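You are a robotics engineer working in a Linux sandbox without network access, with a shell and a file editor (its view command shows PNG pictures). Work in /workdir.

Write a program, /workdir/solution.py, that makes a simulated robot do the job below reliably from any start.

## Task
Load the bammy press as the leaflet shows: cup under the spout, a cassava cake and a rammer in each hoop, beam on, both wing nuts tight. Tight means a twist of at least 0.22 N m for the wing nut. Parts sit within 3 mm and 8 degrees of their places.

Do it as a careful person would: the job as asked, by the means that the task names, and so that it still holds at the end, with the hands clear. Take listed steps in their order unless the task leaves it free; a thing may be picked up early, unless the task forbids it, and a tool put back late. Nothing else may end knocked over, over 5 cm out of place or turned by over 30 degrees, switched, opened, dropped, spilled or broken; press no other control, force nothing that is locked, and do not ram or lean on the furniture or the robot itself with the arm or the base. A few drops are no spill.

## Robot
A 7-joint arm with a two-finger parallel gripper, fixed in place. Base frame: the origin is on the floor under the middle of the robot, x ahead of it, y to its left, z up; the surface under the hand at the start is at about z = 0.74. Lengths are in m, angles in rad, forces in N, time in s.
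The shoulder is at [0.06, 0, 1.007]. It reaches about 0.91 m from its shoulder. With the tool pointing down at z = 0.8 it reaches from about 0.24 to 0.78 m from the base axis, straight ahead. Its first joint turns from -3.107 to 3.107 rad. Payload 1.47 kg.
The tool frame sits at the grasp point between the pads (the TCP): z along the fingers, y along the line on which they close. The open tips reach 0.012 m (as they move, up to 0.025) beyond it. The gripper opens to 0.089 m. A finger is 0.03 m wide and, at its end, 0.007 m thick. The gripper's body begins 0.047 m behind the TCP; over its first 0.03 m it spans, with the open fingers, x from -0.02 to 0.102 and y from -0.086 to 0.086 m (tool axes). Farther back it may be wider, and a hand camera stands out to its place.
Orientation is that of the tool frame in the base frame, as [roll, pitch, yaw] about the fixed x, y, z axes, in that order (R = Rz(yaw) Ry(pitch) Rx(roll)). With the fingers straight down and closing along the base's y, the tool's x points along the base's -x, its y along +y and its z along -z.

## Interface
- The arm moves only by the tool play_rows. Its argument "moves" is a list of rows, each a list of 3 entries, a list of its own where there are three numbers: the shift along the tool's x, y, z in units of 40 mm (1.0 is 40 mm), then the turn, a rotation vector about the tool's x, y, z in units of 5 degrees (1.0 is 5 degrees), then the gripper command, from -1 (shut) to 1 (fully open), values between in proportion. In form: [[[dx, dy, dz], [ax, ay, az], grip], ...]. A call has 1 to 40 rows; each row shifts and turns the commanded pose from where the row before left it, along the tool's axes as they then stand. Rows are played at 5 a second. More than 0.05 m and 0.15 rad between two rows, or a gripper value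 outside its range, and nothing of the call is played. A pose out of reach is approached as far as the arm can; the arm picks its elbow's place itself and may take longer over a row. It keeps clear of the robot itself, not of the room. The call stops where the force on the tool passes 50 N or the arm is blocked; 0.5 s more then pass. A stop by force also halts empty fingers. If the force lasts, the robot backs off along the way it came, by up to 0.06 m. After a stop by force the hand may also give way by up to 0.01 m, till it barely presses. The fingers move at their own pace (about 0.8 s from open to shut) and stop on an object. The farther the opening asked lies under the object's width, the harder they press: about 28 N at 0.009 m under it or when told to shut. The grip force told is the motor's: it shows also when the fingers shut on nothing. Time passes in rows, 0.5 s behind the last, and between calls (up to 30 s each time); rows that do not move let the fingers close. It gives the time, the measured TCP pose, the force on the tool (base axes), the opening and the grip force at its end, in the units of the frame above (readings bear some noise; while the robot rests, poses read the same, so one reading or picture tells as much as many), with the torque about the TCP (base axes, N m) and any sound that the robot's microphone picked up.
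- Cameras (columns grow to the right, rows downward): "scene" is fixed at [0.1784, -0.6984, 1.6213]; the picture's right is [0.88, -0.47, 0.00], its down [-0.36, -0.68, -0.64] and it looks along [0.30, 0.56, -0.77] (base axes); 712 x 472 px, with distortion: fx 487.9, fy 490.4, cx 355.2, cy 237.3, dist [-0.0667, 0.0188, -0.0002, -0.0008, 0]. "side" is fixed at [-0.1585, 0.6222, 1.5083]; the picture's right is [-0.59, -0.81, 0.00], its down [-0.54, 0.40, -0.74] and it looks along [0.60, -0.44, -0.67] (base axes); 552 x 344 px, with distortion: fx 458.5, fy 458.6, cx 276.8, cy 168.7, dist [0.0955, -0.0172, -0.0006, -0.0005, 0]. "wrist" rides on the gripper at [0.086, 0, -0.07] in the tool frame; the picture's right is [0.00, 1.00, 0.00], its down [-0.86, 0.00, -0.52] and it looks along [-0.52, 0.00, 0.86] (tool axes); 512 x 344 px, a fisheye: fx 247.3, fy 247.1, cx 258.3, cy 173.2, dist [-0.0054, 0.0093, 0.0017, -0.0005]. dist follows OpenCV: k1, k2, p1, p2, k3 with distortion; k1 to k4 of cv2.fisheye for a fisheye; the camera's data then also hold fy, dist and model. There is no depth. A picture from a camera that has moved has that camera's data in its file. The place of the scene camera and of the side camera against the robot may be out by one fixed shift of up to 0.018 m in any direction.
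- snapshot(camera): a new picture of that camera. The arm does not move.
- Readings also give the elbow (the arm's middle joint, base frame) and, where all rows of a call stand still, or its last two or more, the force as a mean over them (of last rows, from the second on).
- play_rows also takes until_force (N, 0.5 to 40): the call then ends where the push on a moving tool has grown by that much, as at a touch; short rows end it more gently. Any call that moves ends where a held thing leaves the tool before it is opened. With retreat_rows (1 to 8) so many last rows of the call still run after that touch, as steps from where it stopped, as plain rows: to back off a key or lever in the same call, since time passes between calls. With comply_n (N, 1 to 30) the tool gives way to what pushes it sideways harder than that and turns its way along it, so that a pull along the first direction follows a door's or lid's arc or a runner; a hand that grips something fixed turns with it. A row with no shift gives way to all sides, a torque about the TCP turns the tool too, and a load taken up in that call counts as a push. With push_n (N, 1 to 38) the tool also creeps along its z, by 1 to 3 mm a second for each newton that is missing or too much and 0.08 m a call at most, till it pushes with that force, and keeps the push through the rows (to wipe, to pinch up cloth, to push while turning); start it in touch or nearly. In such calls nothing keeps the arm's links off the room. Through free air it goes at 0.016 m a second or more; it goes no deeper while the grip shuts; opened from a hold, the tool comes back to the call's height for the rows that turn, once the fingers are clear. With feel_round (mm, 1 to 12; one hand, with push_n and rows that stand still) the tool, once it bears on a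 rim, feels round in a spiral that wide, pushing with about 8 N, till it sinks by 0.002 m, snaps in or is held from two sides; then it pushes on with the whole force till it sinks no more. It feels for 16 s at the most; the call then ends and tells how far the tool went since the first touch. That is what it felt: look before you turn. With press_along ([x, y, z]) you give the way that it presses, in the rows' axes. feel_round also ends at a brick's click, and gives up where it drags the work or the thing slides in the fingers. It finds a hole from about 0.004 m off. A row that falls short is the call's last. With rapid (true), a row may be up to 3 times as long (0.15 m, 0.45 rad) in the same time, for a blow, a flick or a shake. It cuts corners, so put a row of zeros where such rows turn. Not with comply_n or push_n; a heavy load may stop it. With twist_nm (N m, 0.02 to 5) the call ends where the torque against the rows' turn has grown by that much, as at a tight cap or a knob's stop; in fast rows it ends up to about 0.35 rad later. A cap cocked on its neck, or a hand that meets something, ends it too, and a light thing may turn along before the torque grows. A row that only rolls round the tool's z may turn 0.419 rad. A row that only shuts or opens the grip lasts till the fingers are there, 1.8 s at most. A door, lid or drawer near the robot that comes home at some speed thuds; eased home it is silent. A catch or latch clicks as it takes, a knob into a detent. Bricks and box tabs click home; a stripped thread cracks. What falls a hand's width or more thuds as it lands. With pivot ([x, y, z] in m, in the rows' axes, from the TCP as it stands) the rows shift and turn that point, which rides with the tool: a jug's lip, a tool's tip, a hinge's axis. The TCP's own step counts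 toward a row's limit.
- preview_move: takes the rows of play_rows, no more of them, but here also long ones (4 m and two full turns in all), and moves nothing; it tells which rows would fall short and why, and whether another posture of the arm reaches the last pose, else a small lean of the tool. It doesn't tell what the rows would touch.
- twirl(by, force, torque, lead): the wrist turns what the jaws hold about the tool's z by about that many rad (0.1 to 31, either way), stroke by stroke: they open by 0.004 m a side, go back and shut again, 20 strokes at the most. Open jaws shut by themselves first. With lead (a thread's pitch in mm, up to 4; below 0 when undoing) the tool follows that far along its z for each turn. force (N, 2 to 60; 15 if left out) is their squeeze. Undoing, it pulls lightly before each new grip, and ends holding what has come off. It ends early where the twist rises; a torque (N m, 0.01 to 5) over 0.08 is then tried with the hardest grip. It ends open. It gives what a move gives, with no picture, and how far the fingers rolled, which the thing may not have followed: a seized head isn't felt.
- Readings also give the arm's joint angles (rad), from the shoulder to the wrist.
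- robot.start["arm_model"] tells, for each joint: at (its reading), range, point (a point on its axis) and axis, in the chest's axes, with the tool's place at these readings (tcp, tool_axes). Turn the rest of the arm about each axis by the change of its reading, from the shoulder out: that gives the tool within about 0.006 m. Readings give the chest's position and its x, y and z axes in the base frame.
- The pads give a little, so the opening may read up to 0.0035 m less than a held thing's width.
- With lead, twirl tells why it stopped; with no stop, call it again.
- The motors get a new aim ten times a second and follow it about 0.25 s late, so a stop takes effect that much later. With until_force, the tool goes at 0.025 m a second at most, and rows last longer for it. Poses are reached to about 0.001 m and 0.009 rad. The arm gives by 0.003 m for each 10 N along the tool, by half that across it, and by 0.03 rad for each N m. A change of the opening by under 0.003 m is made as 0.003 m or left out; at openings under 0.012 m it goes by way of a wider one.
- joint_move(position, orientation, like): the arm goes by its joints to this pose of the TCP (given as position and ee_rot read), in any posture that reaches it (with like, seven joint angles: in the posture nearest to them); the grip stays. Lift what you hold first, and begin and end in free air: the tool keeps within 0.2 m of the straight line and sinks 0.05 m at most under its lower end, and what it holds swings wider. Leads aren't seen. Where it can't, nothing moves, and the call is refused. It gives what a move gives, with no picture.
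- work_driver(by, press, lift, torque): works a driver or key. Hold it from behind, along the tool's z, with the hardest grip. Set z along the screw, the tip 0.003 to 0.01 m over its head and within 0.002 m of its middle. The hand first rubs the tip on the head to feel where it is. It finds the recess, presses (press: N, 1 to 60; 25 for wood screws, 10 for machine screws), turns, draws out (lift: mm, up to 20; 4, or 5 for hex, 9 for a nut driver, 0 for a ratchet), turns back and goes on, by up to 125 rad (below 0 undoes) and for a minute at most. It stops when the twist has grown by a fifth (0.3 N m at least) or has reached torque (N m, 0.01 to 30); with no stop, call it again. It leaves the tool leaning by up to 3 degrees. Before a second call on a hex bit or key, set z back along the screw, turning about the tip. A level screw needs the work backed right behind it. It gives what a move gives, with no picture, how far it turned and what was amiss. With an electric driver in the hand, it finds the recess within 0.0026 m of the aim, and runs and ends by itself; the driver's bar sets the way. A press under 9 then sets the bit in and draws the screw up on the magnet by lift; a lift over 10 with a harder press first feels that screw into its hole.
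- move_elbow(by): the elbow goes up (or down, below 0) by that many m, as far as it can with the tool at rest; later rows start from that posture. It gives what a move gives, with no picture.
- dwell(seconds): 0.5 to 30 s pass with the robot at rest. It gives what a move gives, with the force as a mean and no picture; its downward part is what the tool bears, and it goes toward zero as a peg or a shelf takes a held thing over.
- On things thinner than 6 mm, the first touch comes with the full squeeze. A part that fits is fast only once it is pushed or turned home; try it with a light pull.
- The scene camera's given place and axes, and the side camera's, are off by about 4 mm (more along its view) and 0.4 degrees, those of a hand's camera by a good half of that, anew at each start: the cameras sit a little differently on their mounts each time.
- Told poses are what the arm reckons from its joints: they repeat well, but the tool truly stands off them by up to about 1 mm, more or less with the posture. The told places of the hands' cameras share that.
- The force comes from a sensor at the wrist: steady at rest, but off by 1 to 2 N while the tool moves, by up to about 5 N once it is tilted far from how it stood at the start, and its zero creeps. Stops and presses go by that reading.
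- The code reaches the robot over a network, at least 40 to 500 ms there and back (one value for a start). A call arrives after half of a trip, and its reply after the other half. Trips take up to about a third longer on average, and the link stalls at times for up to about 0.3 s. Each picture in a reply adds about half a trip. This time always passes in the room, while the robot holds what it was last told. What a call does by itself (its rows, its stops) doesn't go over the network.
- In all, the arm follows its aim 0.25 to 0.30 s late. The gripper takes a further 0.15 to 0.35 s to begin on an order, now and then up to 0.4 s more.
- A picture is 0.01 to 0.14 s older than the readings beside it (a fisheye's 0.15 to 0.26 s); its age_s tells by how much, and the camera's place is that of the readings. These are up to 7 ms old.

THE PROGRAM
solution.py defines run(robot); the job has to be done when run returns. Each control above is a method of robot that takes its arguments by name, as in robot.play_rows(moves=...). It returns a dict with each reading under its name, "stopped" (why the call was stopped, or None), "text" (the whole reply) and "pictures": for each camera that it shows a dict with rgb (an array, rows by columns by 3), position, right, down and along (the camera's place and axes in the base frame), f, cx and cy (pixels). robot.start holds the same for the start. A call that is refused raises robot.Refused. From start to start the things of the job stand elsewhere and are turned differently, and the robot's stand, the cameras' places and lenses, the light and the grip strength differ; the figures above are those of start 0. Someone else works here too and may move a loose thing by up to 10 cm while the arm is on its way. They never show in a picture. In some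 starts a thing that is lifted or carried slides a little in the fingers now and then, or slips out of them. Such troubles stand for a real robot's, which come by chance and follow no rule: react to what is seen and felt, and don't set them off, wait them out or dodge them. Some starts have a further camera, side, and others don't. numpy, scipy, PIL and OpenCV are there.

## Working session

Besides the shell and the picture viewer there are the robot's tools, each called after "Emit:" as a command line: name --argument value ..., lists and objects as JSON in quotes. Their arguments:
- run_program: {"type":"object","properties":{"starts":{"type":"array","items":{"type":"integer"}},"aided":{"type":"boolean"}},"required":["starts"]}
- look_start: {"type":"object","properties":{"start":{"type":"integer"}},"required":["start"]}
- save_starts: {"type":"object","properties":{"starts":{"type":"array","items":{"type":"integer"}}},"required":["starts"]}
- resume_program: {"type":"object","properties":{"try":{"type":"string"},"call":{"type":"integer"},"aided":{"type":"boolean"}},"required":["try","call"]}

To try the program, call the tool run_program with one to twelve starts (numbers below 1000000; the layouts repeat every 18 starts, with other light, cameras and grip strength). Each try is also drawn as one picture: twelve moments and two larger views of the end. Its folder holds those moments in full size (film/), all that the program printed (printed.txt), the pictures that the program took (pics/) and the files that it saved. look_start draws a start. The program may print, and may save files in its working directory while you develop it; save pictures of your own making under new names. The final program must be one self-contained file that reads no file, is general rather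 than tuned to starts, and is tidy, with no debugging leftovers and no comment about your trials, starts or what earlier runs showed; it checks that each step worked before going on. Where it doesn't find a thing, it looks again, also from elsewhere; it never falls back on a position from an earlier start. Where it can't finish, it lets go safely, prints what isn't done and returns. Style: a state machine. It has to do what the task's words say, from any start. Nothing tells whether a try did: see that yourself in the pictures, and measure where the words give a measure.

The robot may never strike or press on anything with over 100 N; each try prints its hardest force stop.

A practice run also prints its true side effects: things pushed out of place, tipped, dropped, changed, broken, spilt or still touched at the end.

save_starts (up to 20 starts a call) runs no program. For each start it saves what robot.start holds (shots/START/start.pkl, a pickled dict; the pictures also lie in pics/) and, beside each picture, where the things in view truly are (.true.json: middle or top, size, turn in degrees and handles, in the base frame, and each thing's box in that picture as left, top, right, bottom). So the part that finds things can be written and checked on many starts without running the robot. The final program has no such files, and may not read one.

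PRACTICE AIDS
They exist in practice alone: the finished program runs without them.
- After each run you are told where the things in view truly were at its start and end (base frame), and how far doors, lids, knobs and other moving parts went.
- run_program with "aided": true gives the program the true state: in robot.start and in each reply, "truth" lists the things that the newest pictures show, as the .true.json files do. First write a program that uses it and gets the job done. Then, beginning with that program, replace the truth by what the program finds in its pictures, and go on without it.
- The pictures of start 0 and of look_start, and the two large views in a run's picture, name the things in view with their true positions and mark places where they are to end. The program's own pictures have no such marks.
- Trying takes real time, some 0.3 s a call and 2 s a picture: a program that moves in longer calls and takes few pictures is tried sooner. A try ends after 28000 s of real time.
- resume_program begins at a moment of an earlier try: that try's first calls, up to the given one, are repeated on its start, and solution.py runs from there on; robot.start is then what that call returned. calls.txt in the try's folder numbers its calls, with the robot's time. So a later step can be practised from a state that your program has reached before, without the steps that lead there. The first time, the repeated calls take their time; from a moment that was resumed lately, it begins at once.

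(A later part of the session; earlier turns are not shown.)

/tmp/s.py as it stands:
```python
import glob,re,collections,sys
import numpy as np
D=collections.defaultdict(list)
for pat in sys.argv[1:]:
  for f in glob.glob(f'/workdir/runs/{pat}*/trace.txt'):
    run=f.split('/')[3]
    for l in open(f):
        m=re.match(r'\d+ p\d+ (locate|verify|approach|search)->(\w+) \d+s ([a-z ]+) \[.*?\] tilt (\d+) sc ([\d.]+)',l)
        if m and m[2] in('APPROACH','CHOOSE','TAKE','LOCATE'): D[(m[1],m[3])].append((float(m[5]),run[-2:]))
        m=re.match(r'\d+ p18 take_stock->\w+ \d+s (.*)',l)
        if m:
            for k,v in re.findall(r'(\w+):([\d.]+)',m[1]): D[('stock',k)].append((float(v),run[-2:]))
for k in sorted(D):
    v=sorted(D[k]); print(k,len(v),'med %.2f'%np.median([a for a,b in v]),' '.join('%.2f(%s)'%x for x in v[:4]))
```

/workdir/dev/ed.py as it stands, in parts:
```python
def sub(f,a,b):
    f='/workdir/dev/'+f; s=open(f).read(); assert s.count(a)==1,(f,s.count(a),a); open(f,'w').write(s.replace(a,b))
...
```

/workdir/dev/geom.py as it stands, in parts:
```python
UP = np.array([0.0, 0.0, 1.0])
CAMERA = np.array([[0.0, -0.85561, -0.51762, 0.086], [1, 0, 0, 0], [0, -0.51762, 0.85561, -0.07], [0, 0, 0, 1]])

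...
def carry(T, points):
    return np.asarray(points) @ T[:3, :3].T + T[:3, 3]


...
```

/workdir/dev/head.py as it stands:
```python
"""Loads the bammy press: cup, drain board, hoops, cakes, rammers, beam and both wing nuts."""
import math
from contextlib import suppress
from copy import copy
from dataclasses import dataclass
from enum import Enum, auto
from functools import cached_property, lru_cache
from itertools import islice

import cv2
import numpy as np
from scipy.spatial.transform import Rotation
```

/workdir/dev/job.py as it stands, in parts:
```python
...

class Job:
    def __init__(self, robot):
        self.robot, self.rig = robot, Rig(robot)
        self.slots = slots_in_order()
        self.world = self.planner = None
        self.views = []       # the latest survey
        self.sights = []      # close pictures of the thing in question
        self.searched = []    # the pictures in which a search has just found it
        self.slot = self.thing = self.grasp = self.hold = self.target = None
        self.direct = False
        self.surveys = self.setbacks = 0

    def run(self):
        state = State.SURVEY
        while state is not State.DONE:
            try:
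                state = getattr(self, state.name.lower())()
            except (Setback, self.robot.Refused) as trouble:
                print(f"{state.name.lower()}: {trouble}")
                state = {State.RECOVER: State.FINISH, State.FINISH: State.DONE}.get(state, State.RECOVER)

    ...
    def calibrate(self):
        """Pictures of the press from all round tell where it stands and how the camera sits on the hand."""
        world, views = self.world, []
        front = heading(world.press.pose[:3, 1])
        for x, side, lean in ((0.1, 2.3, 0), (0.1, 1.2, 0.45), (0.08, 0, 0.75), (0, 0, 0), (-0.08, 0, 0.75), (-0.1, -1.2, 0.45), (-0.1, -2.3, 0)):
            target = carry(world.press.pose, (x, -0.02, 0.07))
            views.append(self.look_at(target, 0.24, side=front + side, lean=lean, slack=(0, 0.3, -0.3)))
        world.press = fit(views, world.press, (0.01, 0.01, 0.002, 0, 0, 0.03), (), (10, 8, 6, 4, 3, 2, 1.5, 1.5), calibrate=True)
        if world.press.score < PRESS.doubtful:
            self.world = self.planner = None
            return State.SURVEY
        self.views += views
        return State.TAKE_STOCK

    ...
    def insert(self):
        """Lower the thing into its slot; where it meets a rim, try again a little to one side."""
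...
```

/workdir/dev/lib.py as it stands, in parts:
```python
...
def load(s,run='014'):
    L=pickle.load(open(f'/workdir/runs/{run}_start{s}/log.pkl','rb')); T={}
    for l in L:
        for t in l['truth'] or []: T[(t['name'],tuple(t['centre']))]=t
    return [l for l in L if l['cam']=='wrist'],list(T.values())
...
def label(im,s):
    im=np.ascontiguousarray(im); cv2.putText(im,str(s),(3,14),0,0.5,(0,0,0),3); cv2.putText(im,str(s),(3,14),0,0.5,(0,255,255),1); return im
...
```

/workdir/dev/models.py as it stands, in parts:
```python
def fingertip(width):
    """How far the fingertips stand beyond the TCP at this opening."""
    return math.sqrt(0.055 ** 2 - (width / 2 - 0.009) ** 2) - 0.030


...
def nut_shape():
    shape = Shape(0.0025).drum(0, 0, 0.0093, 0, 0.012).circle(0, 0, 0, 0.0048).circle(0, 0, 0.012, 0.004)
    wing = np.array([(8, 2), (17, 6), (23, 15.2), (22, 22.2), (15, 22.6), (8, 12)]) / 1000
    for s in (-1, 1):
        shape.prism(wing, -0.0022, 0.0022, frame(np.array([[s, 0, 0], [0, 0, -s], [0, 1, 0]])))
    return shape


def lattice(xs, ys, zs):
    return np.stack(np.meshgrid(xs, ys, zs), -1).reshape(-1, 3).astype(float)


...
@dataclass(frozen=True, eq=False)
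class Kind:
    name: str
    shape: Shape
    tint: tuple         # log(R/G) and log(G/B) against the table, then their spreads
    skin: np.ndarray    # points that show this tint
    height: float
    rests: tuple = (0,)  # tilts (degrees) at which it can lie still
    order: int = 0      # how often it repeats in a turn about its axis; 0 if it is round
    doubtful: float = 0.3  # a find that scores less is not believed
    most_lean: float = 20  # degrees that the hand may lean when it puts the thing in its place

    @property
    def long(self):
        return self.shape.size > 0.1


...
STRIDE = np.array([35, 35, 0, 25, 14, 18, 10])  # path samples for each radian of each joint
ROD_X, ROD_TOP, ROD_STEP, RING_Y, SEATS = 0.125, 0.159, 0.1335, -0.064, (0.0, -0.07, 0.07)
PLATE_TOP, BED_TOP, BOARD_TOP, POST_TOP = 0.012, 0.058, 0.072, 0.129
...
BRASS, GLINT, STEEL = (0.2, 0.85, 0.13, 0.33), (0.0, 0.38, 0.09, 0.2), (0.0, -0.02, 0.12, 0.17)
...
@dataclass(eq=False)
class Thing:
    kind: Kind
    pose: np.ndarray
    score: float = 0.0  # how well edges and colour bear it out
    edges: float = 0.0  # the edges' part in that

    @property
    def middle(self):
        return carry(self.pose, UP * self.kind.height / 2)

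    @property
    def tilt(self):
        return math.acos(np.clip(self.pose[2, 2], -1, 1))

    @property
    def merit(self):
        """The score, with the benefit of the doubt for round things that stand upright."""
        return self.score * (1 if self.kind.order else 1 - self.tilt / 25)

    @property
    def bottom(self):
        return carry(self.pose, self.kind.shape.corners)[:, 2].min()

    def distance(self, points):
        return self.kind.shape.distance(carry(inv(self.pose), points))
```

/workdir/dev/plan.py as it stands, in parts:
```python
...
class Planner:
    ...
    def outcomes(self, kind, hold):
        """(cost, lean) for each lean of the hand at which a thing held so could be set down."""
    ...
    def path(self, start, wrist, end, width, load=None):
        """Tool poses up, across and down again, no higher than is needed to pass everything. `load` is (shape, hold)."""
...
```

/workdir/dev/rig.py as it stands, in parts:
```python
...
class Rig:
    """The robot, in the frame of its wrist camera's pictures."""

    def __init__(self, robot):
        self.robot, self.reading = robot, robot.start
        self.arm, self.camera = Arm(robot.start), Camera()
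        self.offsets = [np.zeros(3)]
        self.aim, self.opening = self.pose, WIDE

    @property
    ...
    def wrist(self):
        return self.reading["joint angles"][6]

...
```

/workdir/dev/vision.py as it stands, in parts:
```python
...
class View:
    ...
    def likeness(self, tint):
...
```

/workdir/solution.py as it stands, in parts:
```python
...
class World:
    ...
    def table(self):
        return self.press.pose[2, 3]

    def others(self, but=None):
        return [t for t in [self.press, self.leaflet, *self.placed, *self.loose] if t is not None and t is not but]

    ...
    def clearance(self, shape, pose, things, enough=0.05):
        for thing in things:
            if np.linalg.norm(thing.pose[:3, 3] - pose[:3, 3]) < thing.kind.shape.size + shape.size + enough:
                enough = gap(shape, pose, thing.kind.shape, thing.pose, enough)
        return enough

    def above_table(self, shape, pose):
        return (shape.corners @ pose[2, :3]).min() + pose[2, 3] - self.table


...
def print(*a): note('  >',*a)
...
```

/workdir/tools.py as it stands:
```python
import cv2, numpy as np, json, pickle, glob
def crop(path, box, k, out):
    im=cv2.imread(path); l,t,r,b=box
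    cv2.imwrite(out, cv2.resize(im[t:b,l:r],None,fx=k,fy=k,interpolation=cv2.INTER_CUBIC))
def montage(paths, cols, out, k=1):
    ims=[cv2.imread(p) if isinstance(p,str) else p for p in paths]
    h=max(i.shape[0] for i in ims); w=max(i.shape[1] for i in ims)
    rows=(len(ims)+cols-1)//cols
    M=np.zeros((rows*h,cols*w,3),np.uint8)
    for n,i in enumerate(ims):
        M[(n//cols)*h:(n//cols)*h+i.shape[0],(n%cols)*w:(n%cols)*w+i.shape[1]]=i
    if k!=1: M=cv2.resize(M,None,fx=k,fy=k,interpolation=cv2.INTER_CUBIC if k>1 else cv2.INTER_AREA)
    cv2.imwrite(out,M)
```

```bash
cd /workdir/dev; sh build.sh final; awk 'length>135{print FILENAME":"FNR": "length}' head.py geom.py shape.py models.py vision.py world.py plan.py rig.py job.py | tr '\n' ' '; echo; awk 'length>135' ../solution.py; python3 -m pyflakes ../solution.py 2>&1 | head; python3 - <<'E'
import ast,re,collections
src=open('/workdir/solution.py').read(); t=ast.parse(src)
names=collections.Counter(re.findall(r'[A-Za-z_]\w*',src))
for n in ast.walk(t):
    if isinstance(n,(ast.FunctionDef,ast.ClassDef)) and names[n.name]<2: print('unused def',n.name)
    if isinstance(n,ast.Name) and isinstance(n.ctx,ast.Store) and names[n.id]<2: print('unused',n.id)
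    if isinstance(n,ast.alias) and names[n.asname or n.name]<2: print('unused import',n.name)
E
grep -n 'open(\|truth\|pickle\|import ' ../solution.py
```

```text
models.py:117: 142 vision.py:88: 137 plan.py:112: 137 plan.py:131: 142 plan.py:147: 142 plan.py:222: 142 plan.py:259: 137 rig.py:66: 146 job.py:185: 146 
NUT = Kind("wing nut", nut_shape(), BRASS, np.vstack([lattice((-0.017, 0.017), [0], (0.012, 0.017)), lattice((-0.007, 0.007), [0], [0.006])]),
                like = np.max([like, self.likeness(GLINT) * (colours[..., 2] > 0.3), (colours[..., 1] > 0.8) & (colours[..., 0] > 0)], 0)
                pads = carry(tool, lattice((-0.015, 0.015), (-pinch.width / 2 - 0.01, pinch.width / 2 + 0.01), [fingertip(pinch.width)]))
                room = min(self.room(shifted(grasp.tool, UP * rise), q[i, 0], grasp.opening, thing, 0.012) for rise in (0, 0.022, self.HOVER))
            room = min(self.room(shifted(tools[i], UP * rise), q[i, k], width + 0.008 * (k == 0), but, 0.012) for k, rise in enumerate(rises))
        options = [(grasp.cost / 2 + cost, i, lean) for i, grasp in enumerate(grasps) for cost, lean in self.outcomes(thing.kind, grasp.hold)]
                least = min(least, self.world.above_table(load[0], pose), self.world.clearance(load[0], pose, self.world.others(), 0.03))
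                rows.append([(step[:3, 3] / 0.04).tolist(), (Rotation.from_matrix(step[:3, :3]).as_rotvec(degrees=True) / 5).tolist(), self.grip])
        for x, side, lean in ((0.1, 2.3, 0), (0.1, 1.2, 0.45), (0.08, 0, 0.75), (0, 0, 0), (-0.08, 0, 0.75), (-0.1, -1.2, 0.45), (-0.1, -2.3, 0)):
python3.13: No module named pyflakes
unused def take_stock
unused def choose
unused def locate
unused def approach
unused def make_room
unused def drag
unused def set_aside
unused def insert
unused def ease_down
unused def start_thread
unused def tighten
unused def verify
unused def inspect
unused def recover
unused def finish
2:import math
3:from contextlib import suppress
4:from copy import copy
5:from dataclasses import dataclass
6:from enum import Enum, auto
7:from functools import cached_property, lru_cache
8:from itertools import islice
10:import cv2
11:import numpy as np
12:from scipy.spatial.transform import Rotation
```

```bash
cd /workdir/dev; cat > /tmp/e.py <<'E'
import sys; sys.path.insert(0,'/workdir/dev')
from ed import *
sub('head.py','''"""Loads the bammy press: cup, drain board, hoops, cakes, rammers, beam and both wing nuts."""
''','''"""Loads the bammy press: cup, drain board, hoops, cakes, rammers, beam and both wing nuts.

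Every part is found by fitting a model of its outline to pictures of the wrist camera. The state machine (Job, at the
end) surveys the table and then takes each part through

    CHOOSE -> LOCATE -> APPROACH -> TAKE -> BRING -> INSERT -> VERIFY

with EASE_DOWN for the board and the beam, LEVEL for cakes, and START_THREAD and TIGHTEN for the wing nuts. SEARCH,
MAKE_ROOM, DRAG, SET_ASIDE and RECOVER deal with parts that have moved, fallen over, slipped or are hard to get at.
"""
''')
sub('head.py','''
UP = np.array''','''
# ---- Poses and kinematics ----

UP = np.array''') if False else None
sub('models.py','''NUT = Kind("wing nut", nut_shape(), BRASS, np.vstack([lattice((-0.017, 0.017), [0], (0.012, 0.017)), lattice((-0.007, 0.007), [0], [0.006])]),
''','''NUT = Kind("wing nut", nut_shape(), BRASS,
           np.vstack([lattice((-0.017, 0.017), [0], (0.012, 0.017)), lattice((-0.007, 0.007), [0], [0.006])]),
''')
sub('vision.py','''                like = np.max([like, self.likeness(GLINT) * (colours[..., 2] > 0.3), (colours[..., 1] > 0.8) & (colours[..., 0] > 0)], 0)
''','''                pale, red = self.likeness(GLINT) * (colours[..., 2] > 0.3), (colours[..., 1] > 0.8) & (colours[..., 0] > 0)
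                like = np.max([like, pale, red], 0)
''')
sub('plan.py','''                pads = carry(tool, lattice((-0.015, 0.015), (-pinch.width / 2 - 0.01, pinch.width / 2 + 0.01), [fingertip(pinch.width)]))
''','''                span = pinch.width / 2 + 0.01
                pads = carry(tool, lattice((-0.015, 0.015), (-span, span), [fingertip(pinch.width)]))
''')
sub('plan.py','''grasp.opening, thing, 0.012) for rise in (0, 0.022, self.HOVER))
''','''grasp.opening, thing, 0.012)
                           for rise in (0, 0.022, self.HOVER))
''')
sub('plan.py','''width + 0.008 * (k == 0), but, 0.012) for k, rise in enumerate(rises))
''','''width + 0.008 * (k == 0), but, 0.012)
                       for k, rise in enumerate(rises))
''')
sub('plan.py','''        options = [(grasp.cost / 2 + cost, i, lean) for i, grasp in enumerate(grasps) for cost, lean in self.outcomes(thing.kind, grasp.hold)]
''','''        options = [(grasp.cost / 2 + cost, i, lean)
                   for i, grasp in enumerate(grasps) for cost, lean in self.outcomes(thing.kind, grasp.hold)]
''')
sub('plan.py','''                least = min(least, self.world.above_table(load[0], pose), self.world.clearance(load[0], pose, self.world.others(), 0.03))
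''','''                least = min(least, self.world.above_table(load[0], pose),
                            self.world.clearance(load[0], pose, self.world.others(), 0.03))
''')
sub('rig.py','''                rows.append([(step[:3, 3] / 0.04).tolist(), (Rotation.from_matrix(step[:3, :3]).as_rotvec(degrees=True) / 5).tolist(), self.grip])
''','''                spin = Rotation.from_matrix(step[:3, :3]).as_rotvec(degrees=True)
                rows.append([(step[:3, 3] / 0.04).tolist(), (spin / 5).tolist(), self.grip])
''')
sub('job.py','''        for x, side, lean in ((0.1, 2.3, 0), (0.1, 1.2, 0.45), (0.08, 0, 0.75), (0, 0, 0), (-0.08, 0, 0.75), (-0.1, -1.2, 0.45), (-0.1, -2.3, 0)):
''','''        stations = [(0.1, 2.3, 0), (0.1, 1.2, 0.45), (0.08, 0, 0.75), (0, 0, 0), (-0.08, 0, 0.75), (-0.1, -1.2, 0.45), (-0.1, -2.3, 0)]
        for x, side, lean in stations:
''')
sub('job.py','''except (Setback, self.robot.Refused) as trouble:''','''except (Setback, self.robot.Refused, ValueError, cv2.error) as trouble:''')
sub('job.py','''class Job:
''','''class Job:
    """The state machine: each state is the method of its name and returns the next state."""

''')
for name,doc in dict(
  survey='Take pictures of the whole table; the first time, find the press in them.',
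  take_stock='Find all the parts that are still to go in, upright ones first.',
  choose='Go on to the next empty slot, with the handiest part for it.',
  locate='Look at the part from close by, to see whether it is still there and how it lies.',
  take='Grip the part and lift it. A cake is only squeezed by a few millimetres, so that it keeps no dent.',
  bring='Carry the part to just above its slot.',
  verify='See that the part sits in its slot, now that the hand is off it.',
  finish='Say what is not done, put down whatever is in the hand, and draw the hand back.').items():
    sub('job.py','    def %s(self):\n'%name,'    def %s(self):\n        """%s"""\n'%(name,doc))
sub('models.py','''class Kind:
''','''class Kind:
    """What is known beforehand about a sort of thing."""
''')
sub('models.py','''class Thing:
''','''class Thing:
    """A thing of some kind where the pictures show it."""
''')
sub('models.py','''ROD_X, ROD_TOP, ROD_STEP''','''# The press in its own frame: x along the bed, y away from the cup, z up from the table.
ROD_X, ROD_TOP, ROD_STEP''')
for f,title in dict(shape='Shapes',models='The hand, the press and its parts',vision='Pictures',world='What stands where',plan='Grasps and paths',rig='The robot',job='The job').items():
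    p='/workdir/dev/%s.py'%f; s=open(p).read(); assert s.startswith('\n\n'),f
    open(p,'w').write('\n\n# ---- %s ----\n'%title+s[1:])
sub('geom.py','UP = np.array([0.0, 0.0, 1.0])\n','# ---- Poses and kinematics ----\n\nUP = np.array([0.0, 0.0, 1.0])\n')
E
python3 /tmp/e.py; sh build.sh final; sed -n 1,32p ../solution.py; grep -n -B3 -A3 '^# ----' ../solution.py | sed -n 8,40p; wc ../solution.py; cd /tmp; python3 -c "
import sys; sys.path.insert(0,'/workdir'); import solution; print([s.name for s in solution.State if s.name!='DONE' and not hasattr(solution.Job,s.name.lower())])"; rm -rf /workdir/__pycache__/solution*; cp /workdir/solution.py /workdir/dev/final_a.txt
```

```text
"""Loads the bammy press: cup, drain board, hoops, cakes, rammers, beam and both wing nuts.

Every part is found by fitting a model of its outline to pictures of the wrist camera. The state machine (Job, at the
end) surveys the table and then takes each part through

    CHOOSE -> LOCATE -> APPROACH -> TAKE -> BRING -> INSERT -> VERIFY

with EASE_DOWN for the board and the beam, LEVEL for cakes, and START_THREAD and TIGHTEN for the wing nuts. SEARCH,
MAKE_ROOM, DRAG, SET_ASIDE and RECOVER deal with parts that have moved, fallen over, slipped or are hard to get at.
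"""
import math
from contextlib import suppress
from copy import copy
from dataclasses import dataclass
from enum import Enum, auto
from functools import cached_property, lru_cache
from itertools import islice

import cv2
import numpy as np
from scipy.spatial.transform import Rotation

# ---- Poses and kinematics ----

UP = np.array([0.0, 0.0, 1.0])
CAMERA = np.array([[0.0, -0.85561, -0.51762, 0.086], [1, 0, 0, 0], [0, -0.51762, 0.85561, -0.07], [0, 0, 0, 1]])


def turn(vector):
    return Rotation.from_rotvec(vector).as_matrix()


--
122-        return q, (np.abs(error).max(1) < 4e-4) & (room > 0.08)
123-
124-
125:# ---- Shapes ----
126-
127-class Shape:
128-    """A rigid thing: convex solids, and the outlines that a camera may see of them."""
--
216-        return np.min([(points @ normals.T - offsets).max(-1) for normals, offsets, _ in self.solids], 0)
217-
218-
219:# ---- The hand, the press and its parts ----
220-
221-def fingertip(width):
222-    """How far the fingertips stand beyond the TCP at this opening."""
--
368-        return self.kind.shape.distance(carry(inv(self.pose), points))
369-
370-
371:# ---- Pictures ----
372-
373-class Camera:
374-    """What is learnt about the wrist camera: how it sits on its mount, and how it renders grey."""
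--
682-    return found
683-
684-
685:# ---- What stands where ----
686-
687-class TableMap:
688-    """The table from above, pieced together from the survey: where it is, and where it is bare."""
--
 1859 11386 92853 ../solution.py
[]
```

Emit:
run_program --starts '[84,85,86,87,88,89,90,91,92,93,94,95]'

```text
start 84: the program ran to its end; ended at 1172 s after 647 calls; force stops 0; side effects: none; picture: runs/034_start84/film.png
truly, at the start (base frame, m): enamel drip cup middle [0.015, -0.687, 0.76], turned -25.0 degrees; drain board middle [0.418, -0.115, 0.749], turned 28.0 degrees; press beam middle [0.091, -0.444, 0.75], turned -135.0 degrees; steel hoop middle [0.568, -0.451, 0.758], turned -178.0 degrees; cassava cake middle [0.637, -0.272, 0.75], turned -64.0 degrees; wooden rammer middle [0.132, -0.51, 0.758], turned -71.0 degrees; steel hoop middle [0.424, -0.563, 0.758], turned 176.0 degrees; cassava cake middle [0.546, -0.308, 0.75], turned -122.0 degrees; wooden rammer middle [0.186, -0.43, 0.758], turned 141.0 degrees; steel hoop middle [0.611, -0.017, 0.758], turned 22.0 degrees; cassava cake middle [0.785, -0.169, 0.753], turned 101.0 degrees; wooden rammer middle [0.315, -0.692, 0.758], turned -115.0 degrees; wing nut middle [0.084, -0.639, 0.749], turned -94.0 degrees; wing nut middle [0.142, -0.735, 0.749], turned -5.0 degrees
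truly, at the end (base frame, m): enamel drip cup middle [0.34, -0.411, 0.772], turned 20.0 degrees; drain board middle [0.374, -0.446, 0.807], turned -135.0 degrees; press beam middle [0.386, -0.455, 0.879], turned -135.0 degrees; steel hoop middle [0.433, -0.407, 0.83], turned 153.0 degrees; cassava cake middle [0.433, -0.406, 0.822], turned -123.0 degrees; wooden rammer middle [0.334, -0.506, 0.85], turned -70.0 degrees; steel hoop middle [0.384, -0.456, 0.83], turned 176.0 degrees; cassava cake middle [0.384, -0.454, 0.822], turned 157.0 degrees; wooden rammer middle [0.384, -0.456, 0.85], turned 155.0 degrees; steel hoop middle [0.334, -0.506, 0.83], turned -83.0 degrees; cassava cake middle [0.335, -0.507, 0.822], turned 12.0 degrees; wooden rammer middle [0.433, -0.407, 0.85], turned -70.0 degrees; wing nut middle [0.474, -0.368, 0.9], turned 113.0 degrees; wing nut middle [0.297, -0.545, 0.9], turned 137.0 degrees; leaflet middle [0.561, -0.676, 0.873], turned -133.0 degrees
cup in place
drain board in place
hoop in place
hoop in place
hoop in place
cake in place
cake in place
cake in place
rammer in place
rammer in place
rammer in place
beam in place
wing nut turned to 0.47 N m
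wing nut in place
wing nut turned to 0.46 N m
wing nut in place
the press is loaded

start 85: the program ran to its end; ended at 1479 s after 808 calls; force stops 0; side effects: none; picture: runs/034_start85/film.png
truly, at the start (base frame, m): enamel drip cup middle [0.453, 0.204, 0.76], turned -52.0 degrees; drain board middle [0.263, 0.325, 0.749], turned -39.0 degrees; press beam middle [0.47, 0.039, 0.75], turned 122.0 degrees; steel hoop middle [0.301, 0.449, 0.758], turned -28.0 degrees; cassava cake middle [0.269, 0.176, 0.75], turned 43.0 degrees; wooden rammer middle [0.695, 0.305, 0.758], turned 29.0 degrees; steel hoop middle [0.229, 0.691, 0.758], turned 42.0 degrees; cassava cake middle [0.141, 0.649, 0.75], turned -30.0 degrees; wooden rammer middle [0.735, 0.178, 0.758], turned -117.0 degrees; steel hoop middle [0.411, 0.539, 0.758], turned 174.0 degrees; cassava cake middle [0.18, 0.54, 0.752], turned 54.0 degrees; wooden rammer middle [0.867, -0.038, 0.758], turned 169.0 degrees; wing nut middle [0.581, 0.067, 0.749], turned -42.0 degrees; wing nut middle [0.763, 0.249, 0.749], turned 131.0 degrees
truly, at the end (base frame, m): enamel drip cup middle [0.482, 0.27, 0.772], turned -51.0 degrees; drain board middle [0.518, 0.304, 0.807], turned -45.0 degrees; press beam middle [0.528, 0.314, 0.879], turned 135.0 degrees; steel hoop middle [0.479, 0.364, 0.83], turned 121.0 degrees; cassava cake middle [0.528, 0.315, 0.822], turned 26.0 degrees; wooden rammer middle [0.528, 0.315, 0.85], turned 28.0 degrees; steel hoop middle [0.578, 0.265, 0.83], turned -49.0 degrees; cassava cake middle [0.579, 0.265, 0.822], turned -113.0 degrees; wooden rammer middle [0.48, 0.365, 0.85], turned -117.0 degrees; steel hoop middle [0.528, 0.314, 0.83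], turned 149.0 degrees; wooden rammer middle [0.579, 0.266, 0.85], turned 75.0 degrees; wing nut middle [0.615, 0.226, 0.9], turned -130.0 degrees; wing nut middle [0.438, 0.403, 0.9], turned 90.0 degrees; leaflet middle [0.674, 0.554, 0.873], turned -45.0 degrees
cup in place
drain board in place
hoop in place
bring: stopped in row 10: the held thing left the tool; the commanded pose is now the measured one
hoop in place
hoop in place
cake in place
cake in place
cake in place
rammer in place
rammer in place
bring: stopped in row 8: the held thing left the tool; the commanded pose is now the measured one
set_aside: stopped in row 9: the held thing left the tool; the commanded pose is now the measured one
rammer in place
beam in place
take: the fingers missed the wing nut
wing nut turned to 0.43 N m
wing nut in place
wing nut turned to 0.42 N m
wing nut in place
the press is loaded

start 86: the program ran to its end; ended at 1431 s after 688 calls; force stops 0; side effects: none; picture: runs/034_start86/film.png
truly, at the start (base frame, m): enamel drip cup middle [0.547, -0.538, 0.76], turned -33.0 degrees; drain board middle [0.339, 0.0, 0.749], turned 97.0 degrees; press beam middle [0.31, -0.343, 0.75], turned -95.0 degrees; steel hoop middle [0.618, 0.113, 0.758], turned -113.0 degrees; cassava cake middle [0.654, 0.015, 0.75], turned -114.0 degrees; wooden rammer middle [0.486, -0.654, 0.758], turned 86.0 degrees; steel hoop middle [0.638, -0.23, 0.758], turned -3.0 degrees; cassava cake middle [0.706, 0.212, 0.75], turned -94.0 degrees; wooden rammer middle [0.394, -0.209, 0.758], turned 43.0 degrees; steel hoop middle [0.637, -0.106, 0.758], turned 176.0 degrees; cassava cake middle [0.54, 0.07, 0.75], turned 159.0 degrees; wooden rammer middle [0.425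, -0.502, 0.758], turned 118.0 degrees; wing nut middle [0.495, -0.372, 0.749], turned 171.0 degrees; wing nut middle [0.649, -0.413, 0.749], turned 30.0 degrees
truly, at the end (base frame, m): enamel drip cup middle [0.482, -0.15, 0.772], turned 12.0 degrees; drain board middle [0.532, -0.149, 0.807], turned -90.0 degrees; press beam middle [0.545, -0.15, 0.879], turned -90.0 degrees; steel hoop middle [0.547, -0.219, 0.83], turned 175.0 degrees; cassava cake middle [0.547, -0.149, 0.822], turned -130.0 degrees; wooden rammer middle [0.548, -0.219, 0.85], turned 116.0 degrees; steel hoop middle [0.547, -0.079, 0.83], turned -48.0 degrees; cassava cake middle [0.547, -0.218, 0.822], turned -152.0 degrees; wooden rammer middle [0.546, -0.149, 0.85], turned 42.0 degrees; steel hoop middle [0.547, -0.149, 0.83], turned 175.0 degrees; cassava cake middle [0.546, -0.079, 0.822], turned 54.0 degrees; wooden rammer middle [0.548, -0.079, 0.85], turned 148.0 degrees; wing nut middle [0.545, -0.025, 0.9], turned -154.0 degrees; wing nut middle [0.545, -0.275, 0.9], turned -177.0 degrees; leaflet middle [0.832, -0.097, 0.873], turned -91.0 degrees
cup in place
drain board in place
hoop in place
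hoop in place
take: stopped in row 4: the held thing left the tool; the commanded pose is now the measured one
hoop in place
cake in place
cake in place
cake in place
rammer in place
rammer in place
rammer in place
beam in place
wing nut turned to 0.46 N m
wing nut in place
wing nut turned to 0.44 N m
wing nut in place
the press is loaded

start 87: the program ran to its end; ended at 1341 s after 651 calls; force stops 0; side effects: none; picture: runs/034_start87/film.png
truly, at the start (base frame, m): enamel drip cup middle [0.356, -0.216, 0.76], turned -119.0 degrees; drain board middle [0.37, 0.251, 0.749], turned 90.0 degrees; press beam middle [0.42, -0.441, 0.75], turned -81.0 degrees; steel hoop middle [0.735, 0.269, 0.758], turned -88.0 degrees; cassava cake middle [0.503, 0.497, 0.753], turned 42.0 degrees; wooden rammer middle [0.437, -0.184, 0.758], turned -67.0 degrees; steel hoop middle [0.609, 0.246, 0.758], turned -13.0 degrees; cassava cake middle [0.733, 0.17, 0.75], turned -125.0 degrees; wooden rammer middle [0.657, -0.293, 0.758], turned 60.0 degrees; steel hoop middle [0.506, 0.235, 0.758], turned -55.0 degrees; cassava cake middle [0.657, 0.35, 0.75], turned 68.0 degrees; wooden rammer middle [0.417, -0.095, 0.758], turned 124.0 degrees; wing nut middle [0.655, -0.219, 0.749], turned -169.0 degrees; wing nut middle [0.602, -0.392, 0.749], turned 100.0 degrees
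truly, at the end (base frame, m): enamel drip cup middle [0.531, 0.0, 0.772], turned -88.0 degrees; drain board middle [0.581, 0.001, 0.807], turned -90.0 degrees; press beam middle [0.596, -0.001, 0.879], turned 90.0 degrees; steel hoop middle [0.596, -0.069, 0.83], turned -163.0 degrees; cassava cake middle [0.598, -0.067, 0.822], turned -50.0 degrees; wooden rammer middle [0.598, 0.072, 0.85], turned -5.0 degrees; steel hoop middle [0.596, 0.001, 0.83], turned -73.0 degrees; cassava cake middle [0.596, 0.002, 0.822], turned 173.0 degrees; wooden rammer middle [0.597, -0.068, 0.85], turned 60.0 degrees; steel hoop middle [0.597, 0.071, 0.83], turned -10.0 degrees; cassava cake middle [0.596, 0.072, 0.822], turned 64.0 degrees; wooden rammer middle [0.596, 0.002, 0.85], turned 140.0 degrees; wing nut middle [0.595, 0.125, 0.9], turned -122.0 degrees; wing nut middle [0.595, -0.125, 0.9], turned -177.0 degrees; leaflet middle [0.88, 0.02, 0.873], turned -89.0 degrees
cup in place
drain board in place
hoop in place
hoop in place
hoop in place
cake in place
cake in place
cake in place
rammer in place
rammer in place
rammer in place
beam in place
wing nut turned to 0.51 N m
wing nut in place
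wing nut turned to 0.40 N m
wing nut in place
the press is loaded

start 88: the program ran to its end; ended at 1160 s after 630 calls; force stops 0; side effects: none; picture: runs/034_start88/film.png
truly, at the start (base frame, m): enamel drip cup middle [0.627, -0.33, 0.76], turned -124.0 degrees; drain board middle [0.348, 0.021, 0.749], turned -76.0 degrees; press beam middle [0.321, -0.359, 0.75], turned 89.0 degrees; steel hoop middle [0.606, 0.418, 0.758], turned -42.0 degrees; cassava cake middle [0.521, 0.212, 0.75], turned 30.0 degrees; wooden rammer middle [0.639, -0.122, 0.758], turned 78.0 degrees; steel hoop middle [0.641, 0.08, 0.758], turned 91.0 degrees; cassava cake middle [0.52, 0.14, 0.75], turned -169.0 degrees; wooden rammer middle [0.637, -0.452, 0.758], turned 151.0 degrees; steel hoop middle [0.738, 0.263, 0.758], turned 4.0 degrees; cassava cake middle [0.304, 0.393, 0.75], turned 128.0 degrees; wooden rammer middle [0.459, -0.354, 0.758], turned 156.0 degrees; wing nut middle [0.557, -0.454, 0.749], turned -71.0 degrees; wing nut middle [0.406, -0.188, 0.749], turned -166.0 degrees
truly, at the end (base frame, m): enamel drip cup middle [0.481, -0.1, 0.772], turned -78.0 degrees; drain board middle [0.531, -0.101, 0.807], turned -90.0 degrees; press beam middle [0.546, -0.1, 0.879], turned 90.0 degrees; steel hoop middle [0.546, -0.171, 0.83], turned -132.0 degrees; cassava cake middle [0.546, -0.031, 0.822], turned -45.0 degrees; wooden rammer middle [0.546, -0.102, 0.85], turned 78.0 degrees; steel hoop middle [0.546, -0.101, 0.83], turned 61.0 degrees; cassava cake middle [0.547, -0.102, 0.822], turned 88.0 degrees; wooden rammer middle [0.547, -0.172, 0.85], turned 166.0 degrees; steel hoop middle [0.546, -0.031, 0.83], turned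 -71.0 degrees; cassava cake middle [0.546, -0.171, 0.822], turned 23.0 degrees; wooden rammer middle [0.546, -0.031, 0.85], turned 171.0 degrees; wing nut middle [0.545, -0.225, 0.9], turned -175.0 degrees; wing nut middle [0.545, 0.025, 0.9], turned -135.0 degrees; leaflet middle [0.805, -0.182, 0.873], turned -94.0 degrees
cup in place
drain board in place
hoop in place
hoop in place
hoop in place
cake in place
cake in place
cake in place
rammer in place
rammer in place
rammer in place
beam in place
wing nut turned to 0.44 N m
wing nut in place
wing nut turned to 0.43 N m
wing nut in place
the press is loaded

start 89: the program ran to its end; ended at 1236 s after 682 calls; force stops 0; side effects: none; picture: runs/034_start89/film.png
truly, at the start (base frame, m): enamel drip cup middle [0.589, -0.201, 0.76], turned -98.0 degrees; drain board middle [0.324, 0.361, 0.749], turned 100.0 degrees; press beam middle [0.332, -0.168, 0.75], turned -91.0 degrees; steel hoop middle [0.509, 0.575, 0.758], turned 15.0 degrees; cassava cake middle [0.496, 0.298, 0.75], turned 67.0 degrees; wooden rammer middle [0.679, -0.174, 0.758], turned 39.0 degrees; steel hoop middle [0.419, -0.041, 0.758], turned -65.0 degrees; cassava cake middle [0.778, 0.475, 0.75], turned -100.0 degrees; wooden rammer middle [0.44, -0.206, 0.758], turned -137.0 degrees; steel hoop middle [0.641, 0.273, 0.758], turned 143.0 degrees; cassava cake middle [0.565, 0.348, 0.75], turned 98.0 degrees; wooden rammer middle [0.622, -0.313, 0.758], turned -22.0 degrees; wing nut middle [0.514, -0.267, 0.749], turned -109.0 degrees; wing nut middle [0.282, -0.171, 0.749], turned 83.0 degrees
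truly, at the end (base frame, m): enamel drip cup middle [0.482, 0.05, 0.772], turned -82.0 degrees; drain board middle [0.531, 0.05, 0.807], turned -90.0 degrees; press beam middle [0.546, 0.05, 0.879], turned -90.0 degrees; steel hoop middle [0.546, -0.02, 0.83], turned -90.0 degrees; cassava cake middle [0.546, 0.05, 0.822], turned 22.0 degrees; wooden rammer middle [0.547, 0.05, 0.85], turned 54.0 degrees; steel hoop middle [0.546, 0.05, 0.83], turned -64.0 degrees; cassava cake middle [0.546, -0.019, 0.822], turned -168.0 degrees; wooden rammer middle [0.547, 0.12, 0.85], turned -76.0 degrees; steel hoop middle [0.547, 0.12, 0.83], turned 53.0 degrees; cassava cake middle [0.548, 0.12, 0.822], turned 114.0 degrees; wooden rammer middle [0.546, -0.02, 0.85], turned -21.0 degrees; wing nut middle [0.545, 0.175, 0.9], turned -133.0 degrees; wing nut middle [0.545, -0.075, 0.9], turned -173.0 degrees; leaflet middle [0.808, 0.099, 0.873], turned -95.0 degrees
cup in place
drain board in place
hoop in place
hoop in place
hoop in place
cake in place
cake in place
cake in place
rammer in place
rammer in place
rammer in place
beam in place
wing nut turned to 0.46 N m
wing nut in place
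wing nut turned to 0.39 N m
wing nut in place
the press is loaded

start 90: the program ran to its end; ended at 1335 s after 669 calls; force stops 0; side effects: none; picture: runs/034_start90/film.png
truly, at the start (base frame, m): enamel drip cup middle [0.65, -0.112, 0.76], turned -14.0 degrees; drain board middle [0.375, 0.154, 0.749], turned 83.0 degrees; press beam middle [0.342, -0.28, 0.75], turned -85.0 degrees; steel hoop middle [0.635, 0.082, 0.758], turned 93.0 degrees; cassava cake middle [0.355, 0.454, 0.75], turned 116.0 degrees; wooden rammer middle [0.314, -0.038, 0.758], turned -180.0 degrees; steel hoop middle [0.471, 0.543, 0.758], turned 100.0 degrees; cassava cake middle [0.651, 0.33, 0.75], turned 82.0 degrees; wooden rammer middle [0.648, -0.427, 0.758], turned 45.0 degrees; steel hoop middle [0.51, 0.219, 0.758], turned -159.0 degrees; cassava cake middle [0.546, 0.388, 0.754], turned 27.0 degrees; wooden rammer middle [0.552, -0.496, 0.758], turned 163.0 degrees; wing nut middle [0.438, -0.374, 0.749], turned 147.0 degrees; wing nut middle [0.569, -0.335, 0.749], turned 147.0 degrees
truly, at the end (base frame, m): enamel drip cup middle [0.482, 0.001, 0.772], turned 15.0 degrees; drain board middle [0.531, 0.001, 0.807], turned -90.0 degrees; press beam middle [0.545, -0.001, 0.879], turned 90.0 degrees; steel hoop middle [0.546, 0.001, 0.83], turned 78.0 degrees; cassava cake middle [0.546, -0.07, 0.822], turned 10.0 degrees; wooden rammer middle [0.546, 0.001, 0.85], turned -166.0 degrees; steel hoop middle [0.546, -0.069, 0.83], turned -21.0 degrees; cassava cake middle [0.546, 0.002, 0.822], turned 59.0 degrees; wooden rammer middle [0.547, 0.071, 0.85], turned 105.0 degrees; steel hoop middle [0.546, 0.071, 0.83], turned 53.0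 degrees; cassava cake middle [0.547, 0.072, 0.822], turned 30.0 degrees; wooden rammer middle [0.547, -0.069, 0.85], turned 180.0 degrees; wing nut middle [0.545, -0.125, 0.9], turned 179.0 degrees; wing nut middle [0.545, 0.125, 0.9], turned -146.0 degrees; leaflet middle [0.796, 0.038, 0.873], turned -89.0 degrees
cup in place
insert: the drain board is not in the hand as it should be
drain board in place
hoop in place
hoop in place
hoop in place
cake in place
cake in place
cake in place
rammer in place
rammer in place
rammer in place
beam in place
wing nut turned to 0.38 N m
wing nut in place
wing nut turned to 0.48 N m
wing nut in place
the press is loaded

start 91: the program ran to its end; ended at 1450 s after 726 calls; force stops 0; side effects: none; picture: runs/034_start91/film.png
truly, at the start (base frame, m): enamel drip cup middle [0.572, -0.177, 0.76], turned 170.0 degrees; drain board middle [0.264, 0.21, 0.749], turned -84.0 degrees; press beam middle [0.31, -0.163, 0.75], turned -85.0 degrees; steel hoop middle [0.441, 0.314, 0.758], turned -41.0 degrees; cassava cake middle [0.483, 0.553, 0.75], turned -172.0 degrees; wooden rammer middle [0.608, -0.086, 0.758], turned -4.0 degrees; steel hoop middle [0.556, 0.363, 0.758], turned -27.0 degrees; cassava cake middle [0.246, 0.427, 0.75], turned 80.0 degrees; wooden rammer middle [0.416, -0.19, 0.758], turned 46.0 degrees; steel hoop middle [0.366, 0.203, 0.758], turned -169.0 degrees; cassava cake middle [0.324, 0.567, 0.75], turned -68.0 degrees; wooden rammer middle [0.575, -0.288, 0.758], turned 178.0 degrees; wing nut middle [0.672, -0.284, 0.749], turned -104.0 degrees; wing nut middle [0.673, -0.375, 0.749], turned -135.0 degrees
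truly, at the end (base frame, m): enamel drip cup middle [0.431, 0.05, 0.772], turned -175.0 degrees; drain board middle [0.48, 0.051, 0.807], turned -90.0 degrees; press beam middle [0.495, 0.05, 0.879], turned -90.0 degrees; steel hoop middle [0.495, 0.122, 0.83], turned -26.0 degrees; cassava cake middle [0.495, 0.122, 0.822], turned 167.0 degrees; wooden rammer middle [0.495, 0.051, 0.85], turned 11.0 degrees; steel hoop middle [0.494, -0.018, 0.83], turned 11.0 degrees; cassava cake middle [0.495, 0.052, 0.822], turned 18.0 degrees; wooden rammer middle [0.496, 0.122, 0.85], turned 106.0 degrees; steel hoop middle [0.495, 0.051, 0.83], turned 11.0 degrees; cassava cake middle [0.494, -0.018, 0.822], turned -167.0 degrees; wooden rammer middle [0.495, -0.018, 0.85], turned 178.0 degrees; wing nut middle [0.495, 0.175, 0.9], turned -131.0 degrees; wing nut middle [0.495, -0.075, 0.9], turned -162.0 degrees; leaflet middle [0.77, -0.029, 0.873], turned -92.0 degrees
cup in place
drain board in place
hoop in place
hoop in place
bring: stopped in row 9: the held thing left the tool; the commanded pose is now the measured one
hoop in place
cake in place
cake in place
cake in place
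rammer in place
rammer in place
rammer in place
beam in place
wing nut turned to 0.44 N m
wing nut in place
wing nut turned to 0.49 N m
wing nut in place
the press is loaded

start 92: the program ran to its end; ended at 1168 s after 628 calls; force stops 0; side effects: none; picture: runs/034_start92/film.png
truly, at the start (base frame, m): enamel drip cup middle [0.392, 0.206, 0.76], turned -89.0 degrees; drain board middle [0.225, 0.345, 0.749], turned -47.0 degrees; press beam middle [0.676, 0.196, 0.75], turned -131.0 degrees; steel hoop middle [0.305, 0.608, 0.758], turned -86.0 degrees; cassava cake middle [0.013, 0.558, 0.75], turned 163.0 degrees; wooden rammer middle [0.486, 0.004, 0.758], turned -58.0 degrees; steel hoop middle [0.469, 0.563, 0.758], turned -144.0 degrees; cassava cake middle [0.19, 0.501, 0.75], turned -47.0 degrees; wooden rammer middle [0.69, 0.048, 0.758], turned -131.0 degrees; steel hoop middle [0.108, 0.509, 0.758], turned 44.0 degrees; cassava cake middle [0.101, 0.775, 0.75], turned 29.0 degrees; wooden rammer middle [0.5, 0.113, 0.758], turned 148.0 degrees; wing nut middle [0.751, 0.149, 0.749], turned -60.0 degrees; wing nut middle [0.584, 0.418, 0.749], turned 107.0 degrees
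truly, at the end (base frame, m): enamel drip cup middle [0.411, 0.34, 0.772], turned -74.0 degrees; drain board middle [0.446, 0.375, 0.807], turned -45.0 degrees; press beam middle [0.457, 0.385, 0.879], turned -45.0 degrees; steel hoop middle [0.406, 0.435, 0.83], turned -175.0 degrees; cassava cake middle [0.406, 0.435, 0.822], turned 168.0 degrees; wooden rammer middle [0.407, 0.435, 0.85], turned 17.0 degrees; steel hoop middle [0.457, 0.385, 0.83], turned 171.0 degrees; cassava cake middle [0.456, 0.385, 0.822], turned -82.0 degrees; wooden rammer middle [0.506, 0.336, 0.85], turned -115.0 degrees; steel hoop middle [0.506, 0.336, 0.83], turned -61.0 degrees; cassava cake middle [0.507, 0.335, 0.822], turned -26.0 degrees; wooden rammer middle [0.457, 0.385, 0.85], turned 178.0 degrees; wing nut middle [0.544, 0.297, 0.9], turned -117.0 degrees; wing nut middle [0.368, 0.474, 0.9], turned -77.0 degrees; leaflet middle [0.657, 0.583, 0.873], turned -46.0 degrees
cup in place
drain board in place
hoop in place
hoop in place
hoop in place
cake in place
cake in place
cake in place
rammer in place
rammer in place
rammer in place
beam in place
wing nut turned to 0.49 N m
wing nut in place
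wing nut turned to 0.47 N m
wing nut in place
the press is loaded

start 93: the program ran to its end; ended at 1387 s after 670 calls; force stops 0; side effects: none; picture: runs/034_start93/film.png
truly, at the start (base frame, m): enamel drip cup middle [0.734, -0.102, 0.76], turned -82.0 degrees; drain board middle [0.412, 0.158, 0.749], turned -97.0 degrees; press beam middle [0.399, -0.21, 0.75], turned -88.0 degrees; steel hoop middle [0.429, 0.522, 0.758], turned 138.0 degrees; cassava cake middle [0.606, 0.526, 0.75], turned 69.0 degrees; wooden rammer middle [0.328, -0.216, 0.758], turned -106.0 degrees; steel hoop middle [0.38, 0.407, 0.758], turned 6.0 degrees; cassava cake middle [0.661, 0.24, 0.75], turned -153.0 degrees; wooden rammer middle [0.76, -0.441, 0.758], turned 1.0 degrees; steel hoop middle [0.527, 0.236, 0.758], turned 42.0 degrees; cassava cake middle [0.723, 0.433, 0.75], turned 105.0 degrees; wooden rammer middle [0.646, -0.328, 0.758], turned 84.0 degrees; wing nut middle [0.475, -0.105, 0.749], turned 116.0 degrees; wing nut middle [0.498, -0.347, 0.749], turned -110.0 degrees
truly, at the end (base frame, m): enamel drip cup middle [0.532, 0.0, 0.772], turned -51.0 degrees; drain board middle [0.581, 0.0, 0.807], turned -90.0 degrees; press beam middle [0.596, 0.0, 0.879], turned -90.0 degrees; steel hoop middle [0.595, -0.069, 0.83], turned 138.0 degrees; cassava cake middle [0.595, -0.069, 0.822], turned -20.0 degrees; wooden rammer middle [0.596, 0.071, 0.85], turned -30.0 degrees; steel hoop middle [0.595, 0.07, 0.83], turned -97.0 degrees; cassava cake middle [0.595, 0.0, 0.822], turned -170.0 degrees; wooden rammer middle [0.596, -0.07, 0.85], turned 50.0 degrees; steel hoop middle [0.596, 0.0, 0.83], turned 42.0 degrees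; cassava cake middle [0.595, 0.07, 0.822], turned 101.0 degrees; wooden rammer middle [0.596, 0.0, 0.85], turned 115.0 degrees; wing nut middle [0.595, 0.125, 0.9], turned -122.0 degrees; wing nut middle [0.595, -0.125, 0.9], turned -162.0 degrees
cup in place
drain board in place
hoop in place
hoop in place
hoop in place
cake in place
cake in place
cake in place
rammer in place
rammer in place
rammer in place
beam in place
wing nut turned to 0.45 N m
wing nut in place
wing nut turned to 0.41 N m
wing nut in place
the press is loaded

start 94: the program ran to its end; ended at 1185 s after 631 calls; force stops 0; side effects: none; picture: runs/034_start94/film.png
truly, at the start (base frame, m): enamel drip cup middle [0.521, -0.333, 0.76], turned 115.0 degrees; drain board middle [0.269, 0.115, 0.749], turned -114.0 degrees; press beam middle [0.319, -0.247, 0.75], turned 113.0 degrees; steel hoop middle [0.264, 0.346, 0.758], turned -109.0 degrees; cassava cake middle [0.428, 0.324, 0.752], turned 148.0 degrees; wooden rammer middle [0.414, -0.515, 0.758], turned 78.0 degrees; steel hoop middle [0.592, 0.099, 0.758], turned 32.0 degrees; cassava cake middle [0.441, 0.208, 0.75], turned 171.0 degrees; wooden rammer middle [0.653, -0.408, 0.758], turned -104.0 degrees; steel hoop middle [0.528, 0.214, 0.758], turned 69.0 degrees; cassava cake middle [0.658, 0.289, 0.75], turned -139.0 degrees; wooden rammer middle [0.617, -0.282, 0.758], turned 93.0 degrees; wing nut middle [0.622, -0.132, 0.749], turned 57.0 degrees; wing nut middle [0.542, -0.441, 0.749], turned 81.0 degrees; green cutting mat middle [0.494, 0.383, 0.742], turned -82.0 degrees
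truly, at the end (base frame, m): enamel drip cup middle [0.431, -0.05, 0.772], turned 146.0 degrees; drain board middle [0.482, -0.05, 0.807], turned -90.0 degrees; press beam middle [0.495, -0.051, 0.879], turned -90.0 degrees; steel hoop middle [0.497, -0.121, 0.83], turned -109.0 degrees; cassava cake middle [0.497, -0.119, 0.822], turned 90.0 degrees; wooden rammer middle [0.498, -0.121, 0.85], turned 108.0 degrees; steel hoop middle [0.495, -0.05, 0.83], turned 32.0 degrees; cassava cake middle [0.495, -0.049, 0.822], turned 147.0 degrees; wooden rammer middle [0.497, 0.02, 0.85], turned -45.0 degrees; steel hoop middle [0.497, 0.02, 0.83], turned -21.0 degrees; cassava cake middle [0.497, 0.019, 0.822], turned -138.0 degrees; wooden rammer middle [0.496, -0.05, 0.85], turned 124.0 degrees; wing nut middle [0.495, 0.075, 0.9], turned -150.0 degrees; wing nut middle [0.495, -0.175, 0.9], turned 141.0 degrees; leaflet middle [0.769, -0.123, 0.873], turned -89.0 degrees
cup in place
drain board in place
hoop in place
hoop in place
hoop in place
cake in place
cake in place
cake in place
rammer in place
rammer in place
rammer in place
beam in place
wing nut turned to 0.46 N m
wing nut in place
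wing nut turned to 0.47 N m
wing nut in place
the press is loaded

start 95: the program ran to its end; ended at 1148 s after 648 calls; force stops 0; side effects: none; picture: runs/034_start95/film.png
truly, at the start (base frame, m): enamel drip cup middle [0.384, -0.035, 0.76], turned 17.0 degrees; drain board middle [0.326, 0.179, 0.749], turned -111.0 degrees; press beam middle [0.305, -0.187, 0.75], turned -95.0 degrees; steel hoop middle [0.706, 0.307, 0.758], turned 79.0 degrees; cassava cake middle [0.355, 0.427, 0.75], turned 2.0 degrees; wooden rammer middle [0.523, -0.265, 0.758], turned 57.0 degrees; steel hoop middle [0.489, 0.29, 0.758], turned -27.0 degrees; cassava cake middle [0.421, 0.515, 0.75], turned 177.0 degrees; wooden rammer middle [0.488, -0.473, 0.758], turned -82.0 degrees; steel hoop middle [0.321, 0.518, 0.758], turned 35.0 degrees; cassava cake middle [0.622, 0.223, 0.75], turned 14.0 degrees; wooden rammer middle [0.713, -0.337, 0.758], turned 148.0 degrees; wing nut middle [0.624, 0.058, 0.749], turned 2.0 degrees; wing nut middle [0.523, -0.357, 0.749], turned -41.0 degrees; green cutting mat middle [0.51, 0.41, 0.742], turned -90.0 degrees
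truly, at the end (base frame, m): enamel drip cup middle [0.482, 0.0, 0.772], turned 17.0 degrees; drain board middle [0.53, 0.0, 0.807], turned -90.0 degrees; press beam middle [0.545, 0.0, 0.879], turned 90.0 degrees; steel hoop middle [0.545, 0.071, 0.83], turned 124.0 degrees; cassava cake middle [0.545, 0.071, 0.822], turned -8.0 degrees; wooden rammer middle [0.547, 0.0, 0.85], turned 86.0 degrees; steel hoop middle [0.546, 0.0, 0.83], turned -57.0 degrees; cassava cake middle [0.545, -0.069, 0.822], turned 74.0 degrees; wooden rammer middle [0.545, -0.07, 0.85], turned -66.0 degrees; steel hoop middle [0.545, -0.07, 0.83], turned 35.0 degrees; cassava cake middle [0.545, 0.001, 0.822], turned -2.0 degrees; wooden rammer middle [0.545, 0.071, 0.85], turned -152.0 degrees; wing nut middle [0.545, 0.125, 0.9], turned -137.0 degrees; wing nut middle [0.545, -0.125, 0.9], turned -179.0 degrees; leaflet middle [0.824, 0.031, 0.873], turned -93.0 degrees
cup in place
drain board in place
hoop in place
hoop in place
hoop in place
cake in place
cake in place
cake in place
rammer in place
rammer in place
rammer in place
beam in place
wing nut turned to 0.53 N m
wing nut in place
wing nut turned to 0.38 N m
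wing nut in place
the press is loaded
```

```bash
cd /workdir/runs/034_start85; ls pics | wc -l; ls pics | grep png | sed -n '1,4p;$p'; ls film; cd /workdir/dev; cat > /tmp/a.py <<'E'
exec(open('/workdir/dev/lib.py').read())
import glob
P=sorted(glob.glob('/workdir/runs/034_start85/pics/*wrist.png'))
print(len(P))
ims=[label(cv2.resize(cv2.imread(p),None,fx=0.6,fy=0.6,interpolation=cv2.INTER_AREA),os.path.basename(p)[:3]) for p in P[52:77]]
montage(ims,5,'/workdir/v/a.png')
E
python3 /tmp/a.py
```

```text
246
000_scene.png
000_side.png
000_wrist.png
003_wrist.png
864_wrist.png
00_0s.png
01_55s.png
02_123s.png
03_174s.png
04_243s.png
05_347s.png
06_490s.png
07_685s.png
08_942s.png
09_1113s.png
10_1301s.png
11_1479s.png
121
```

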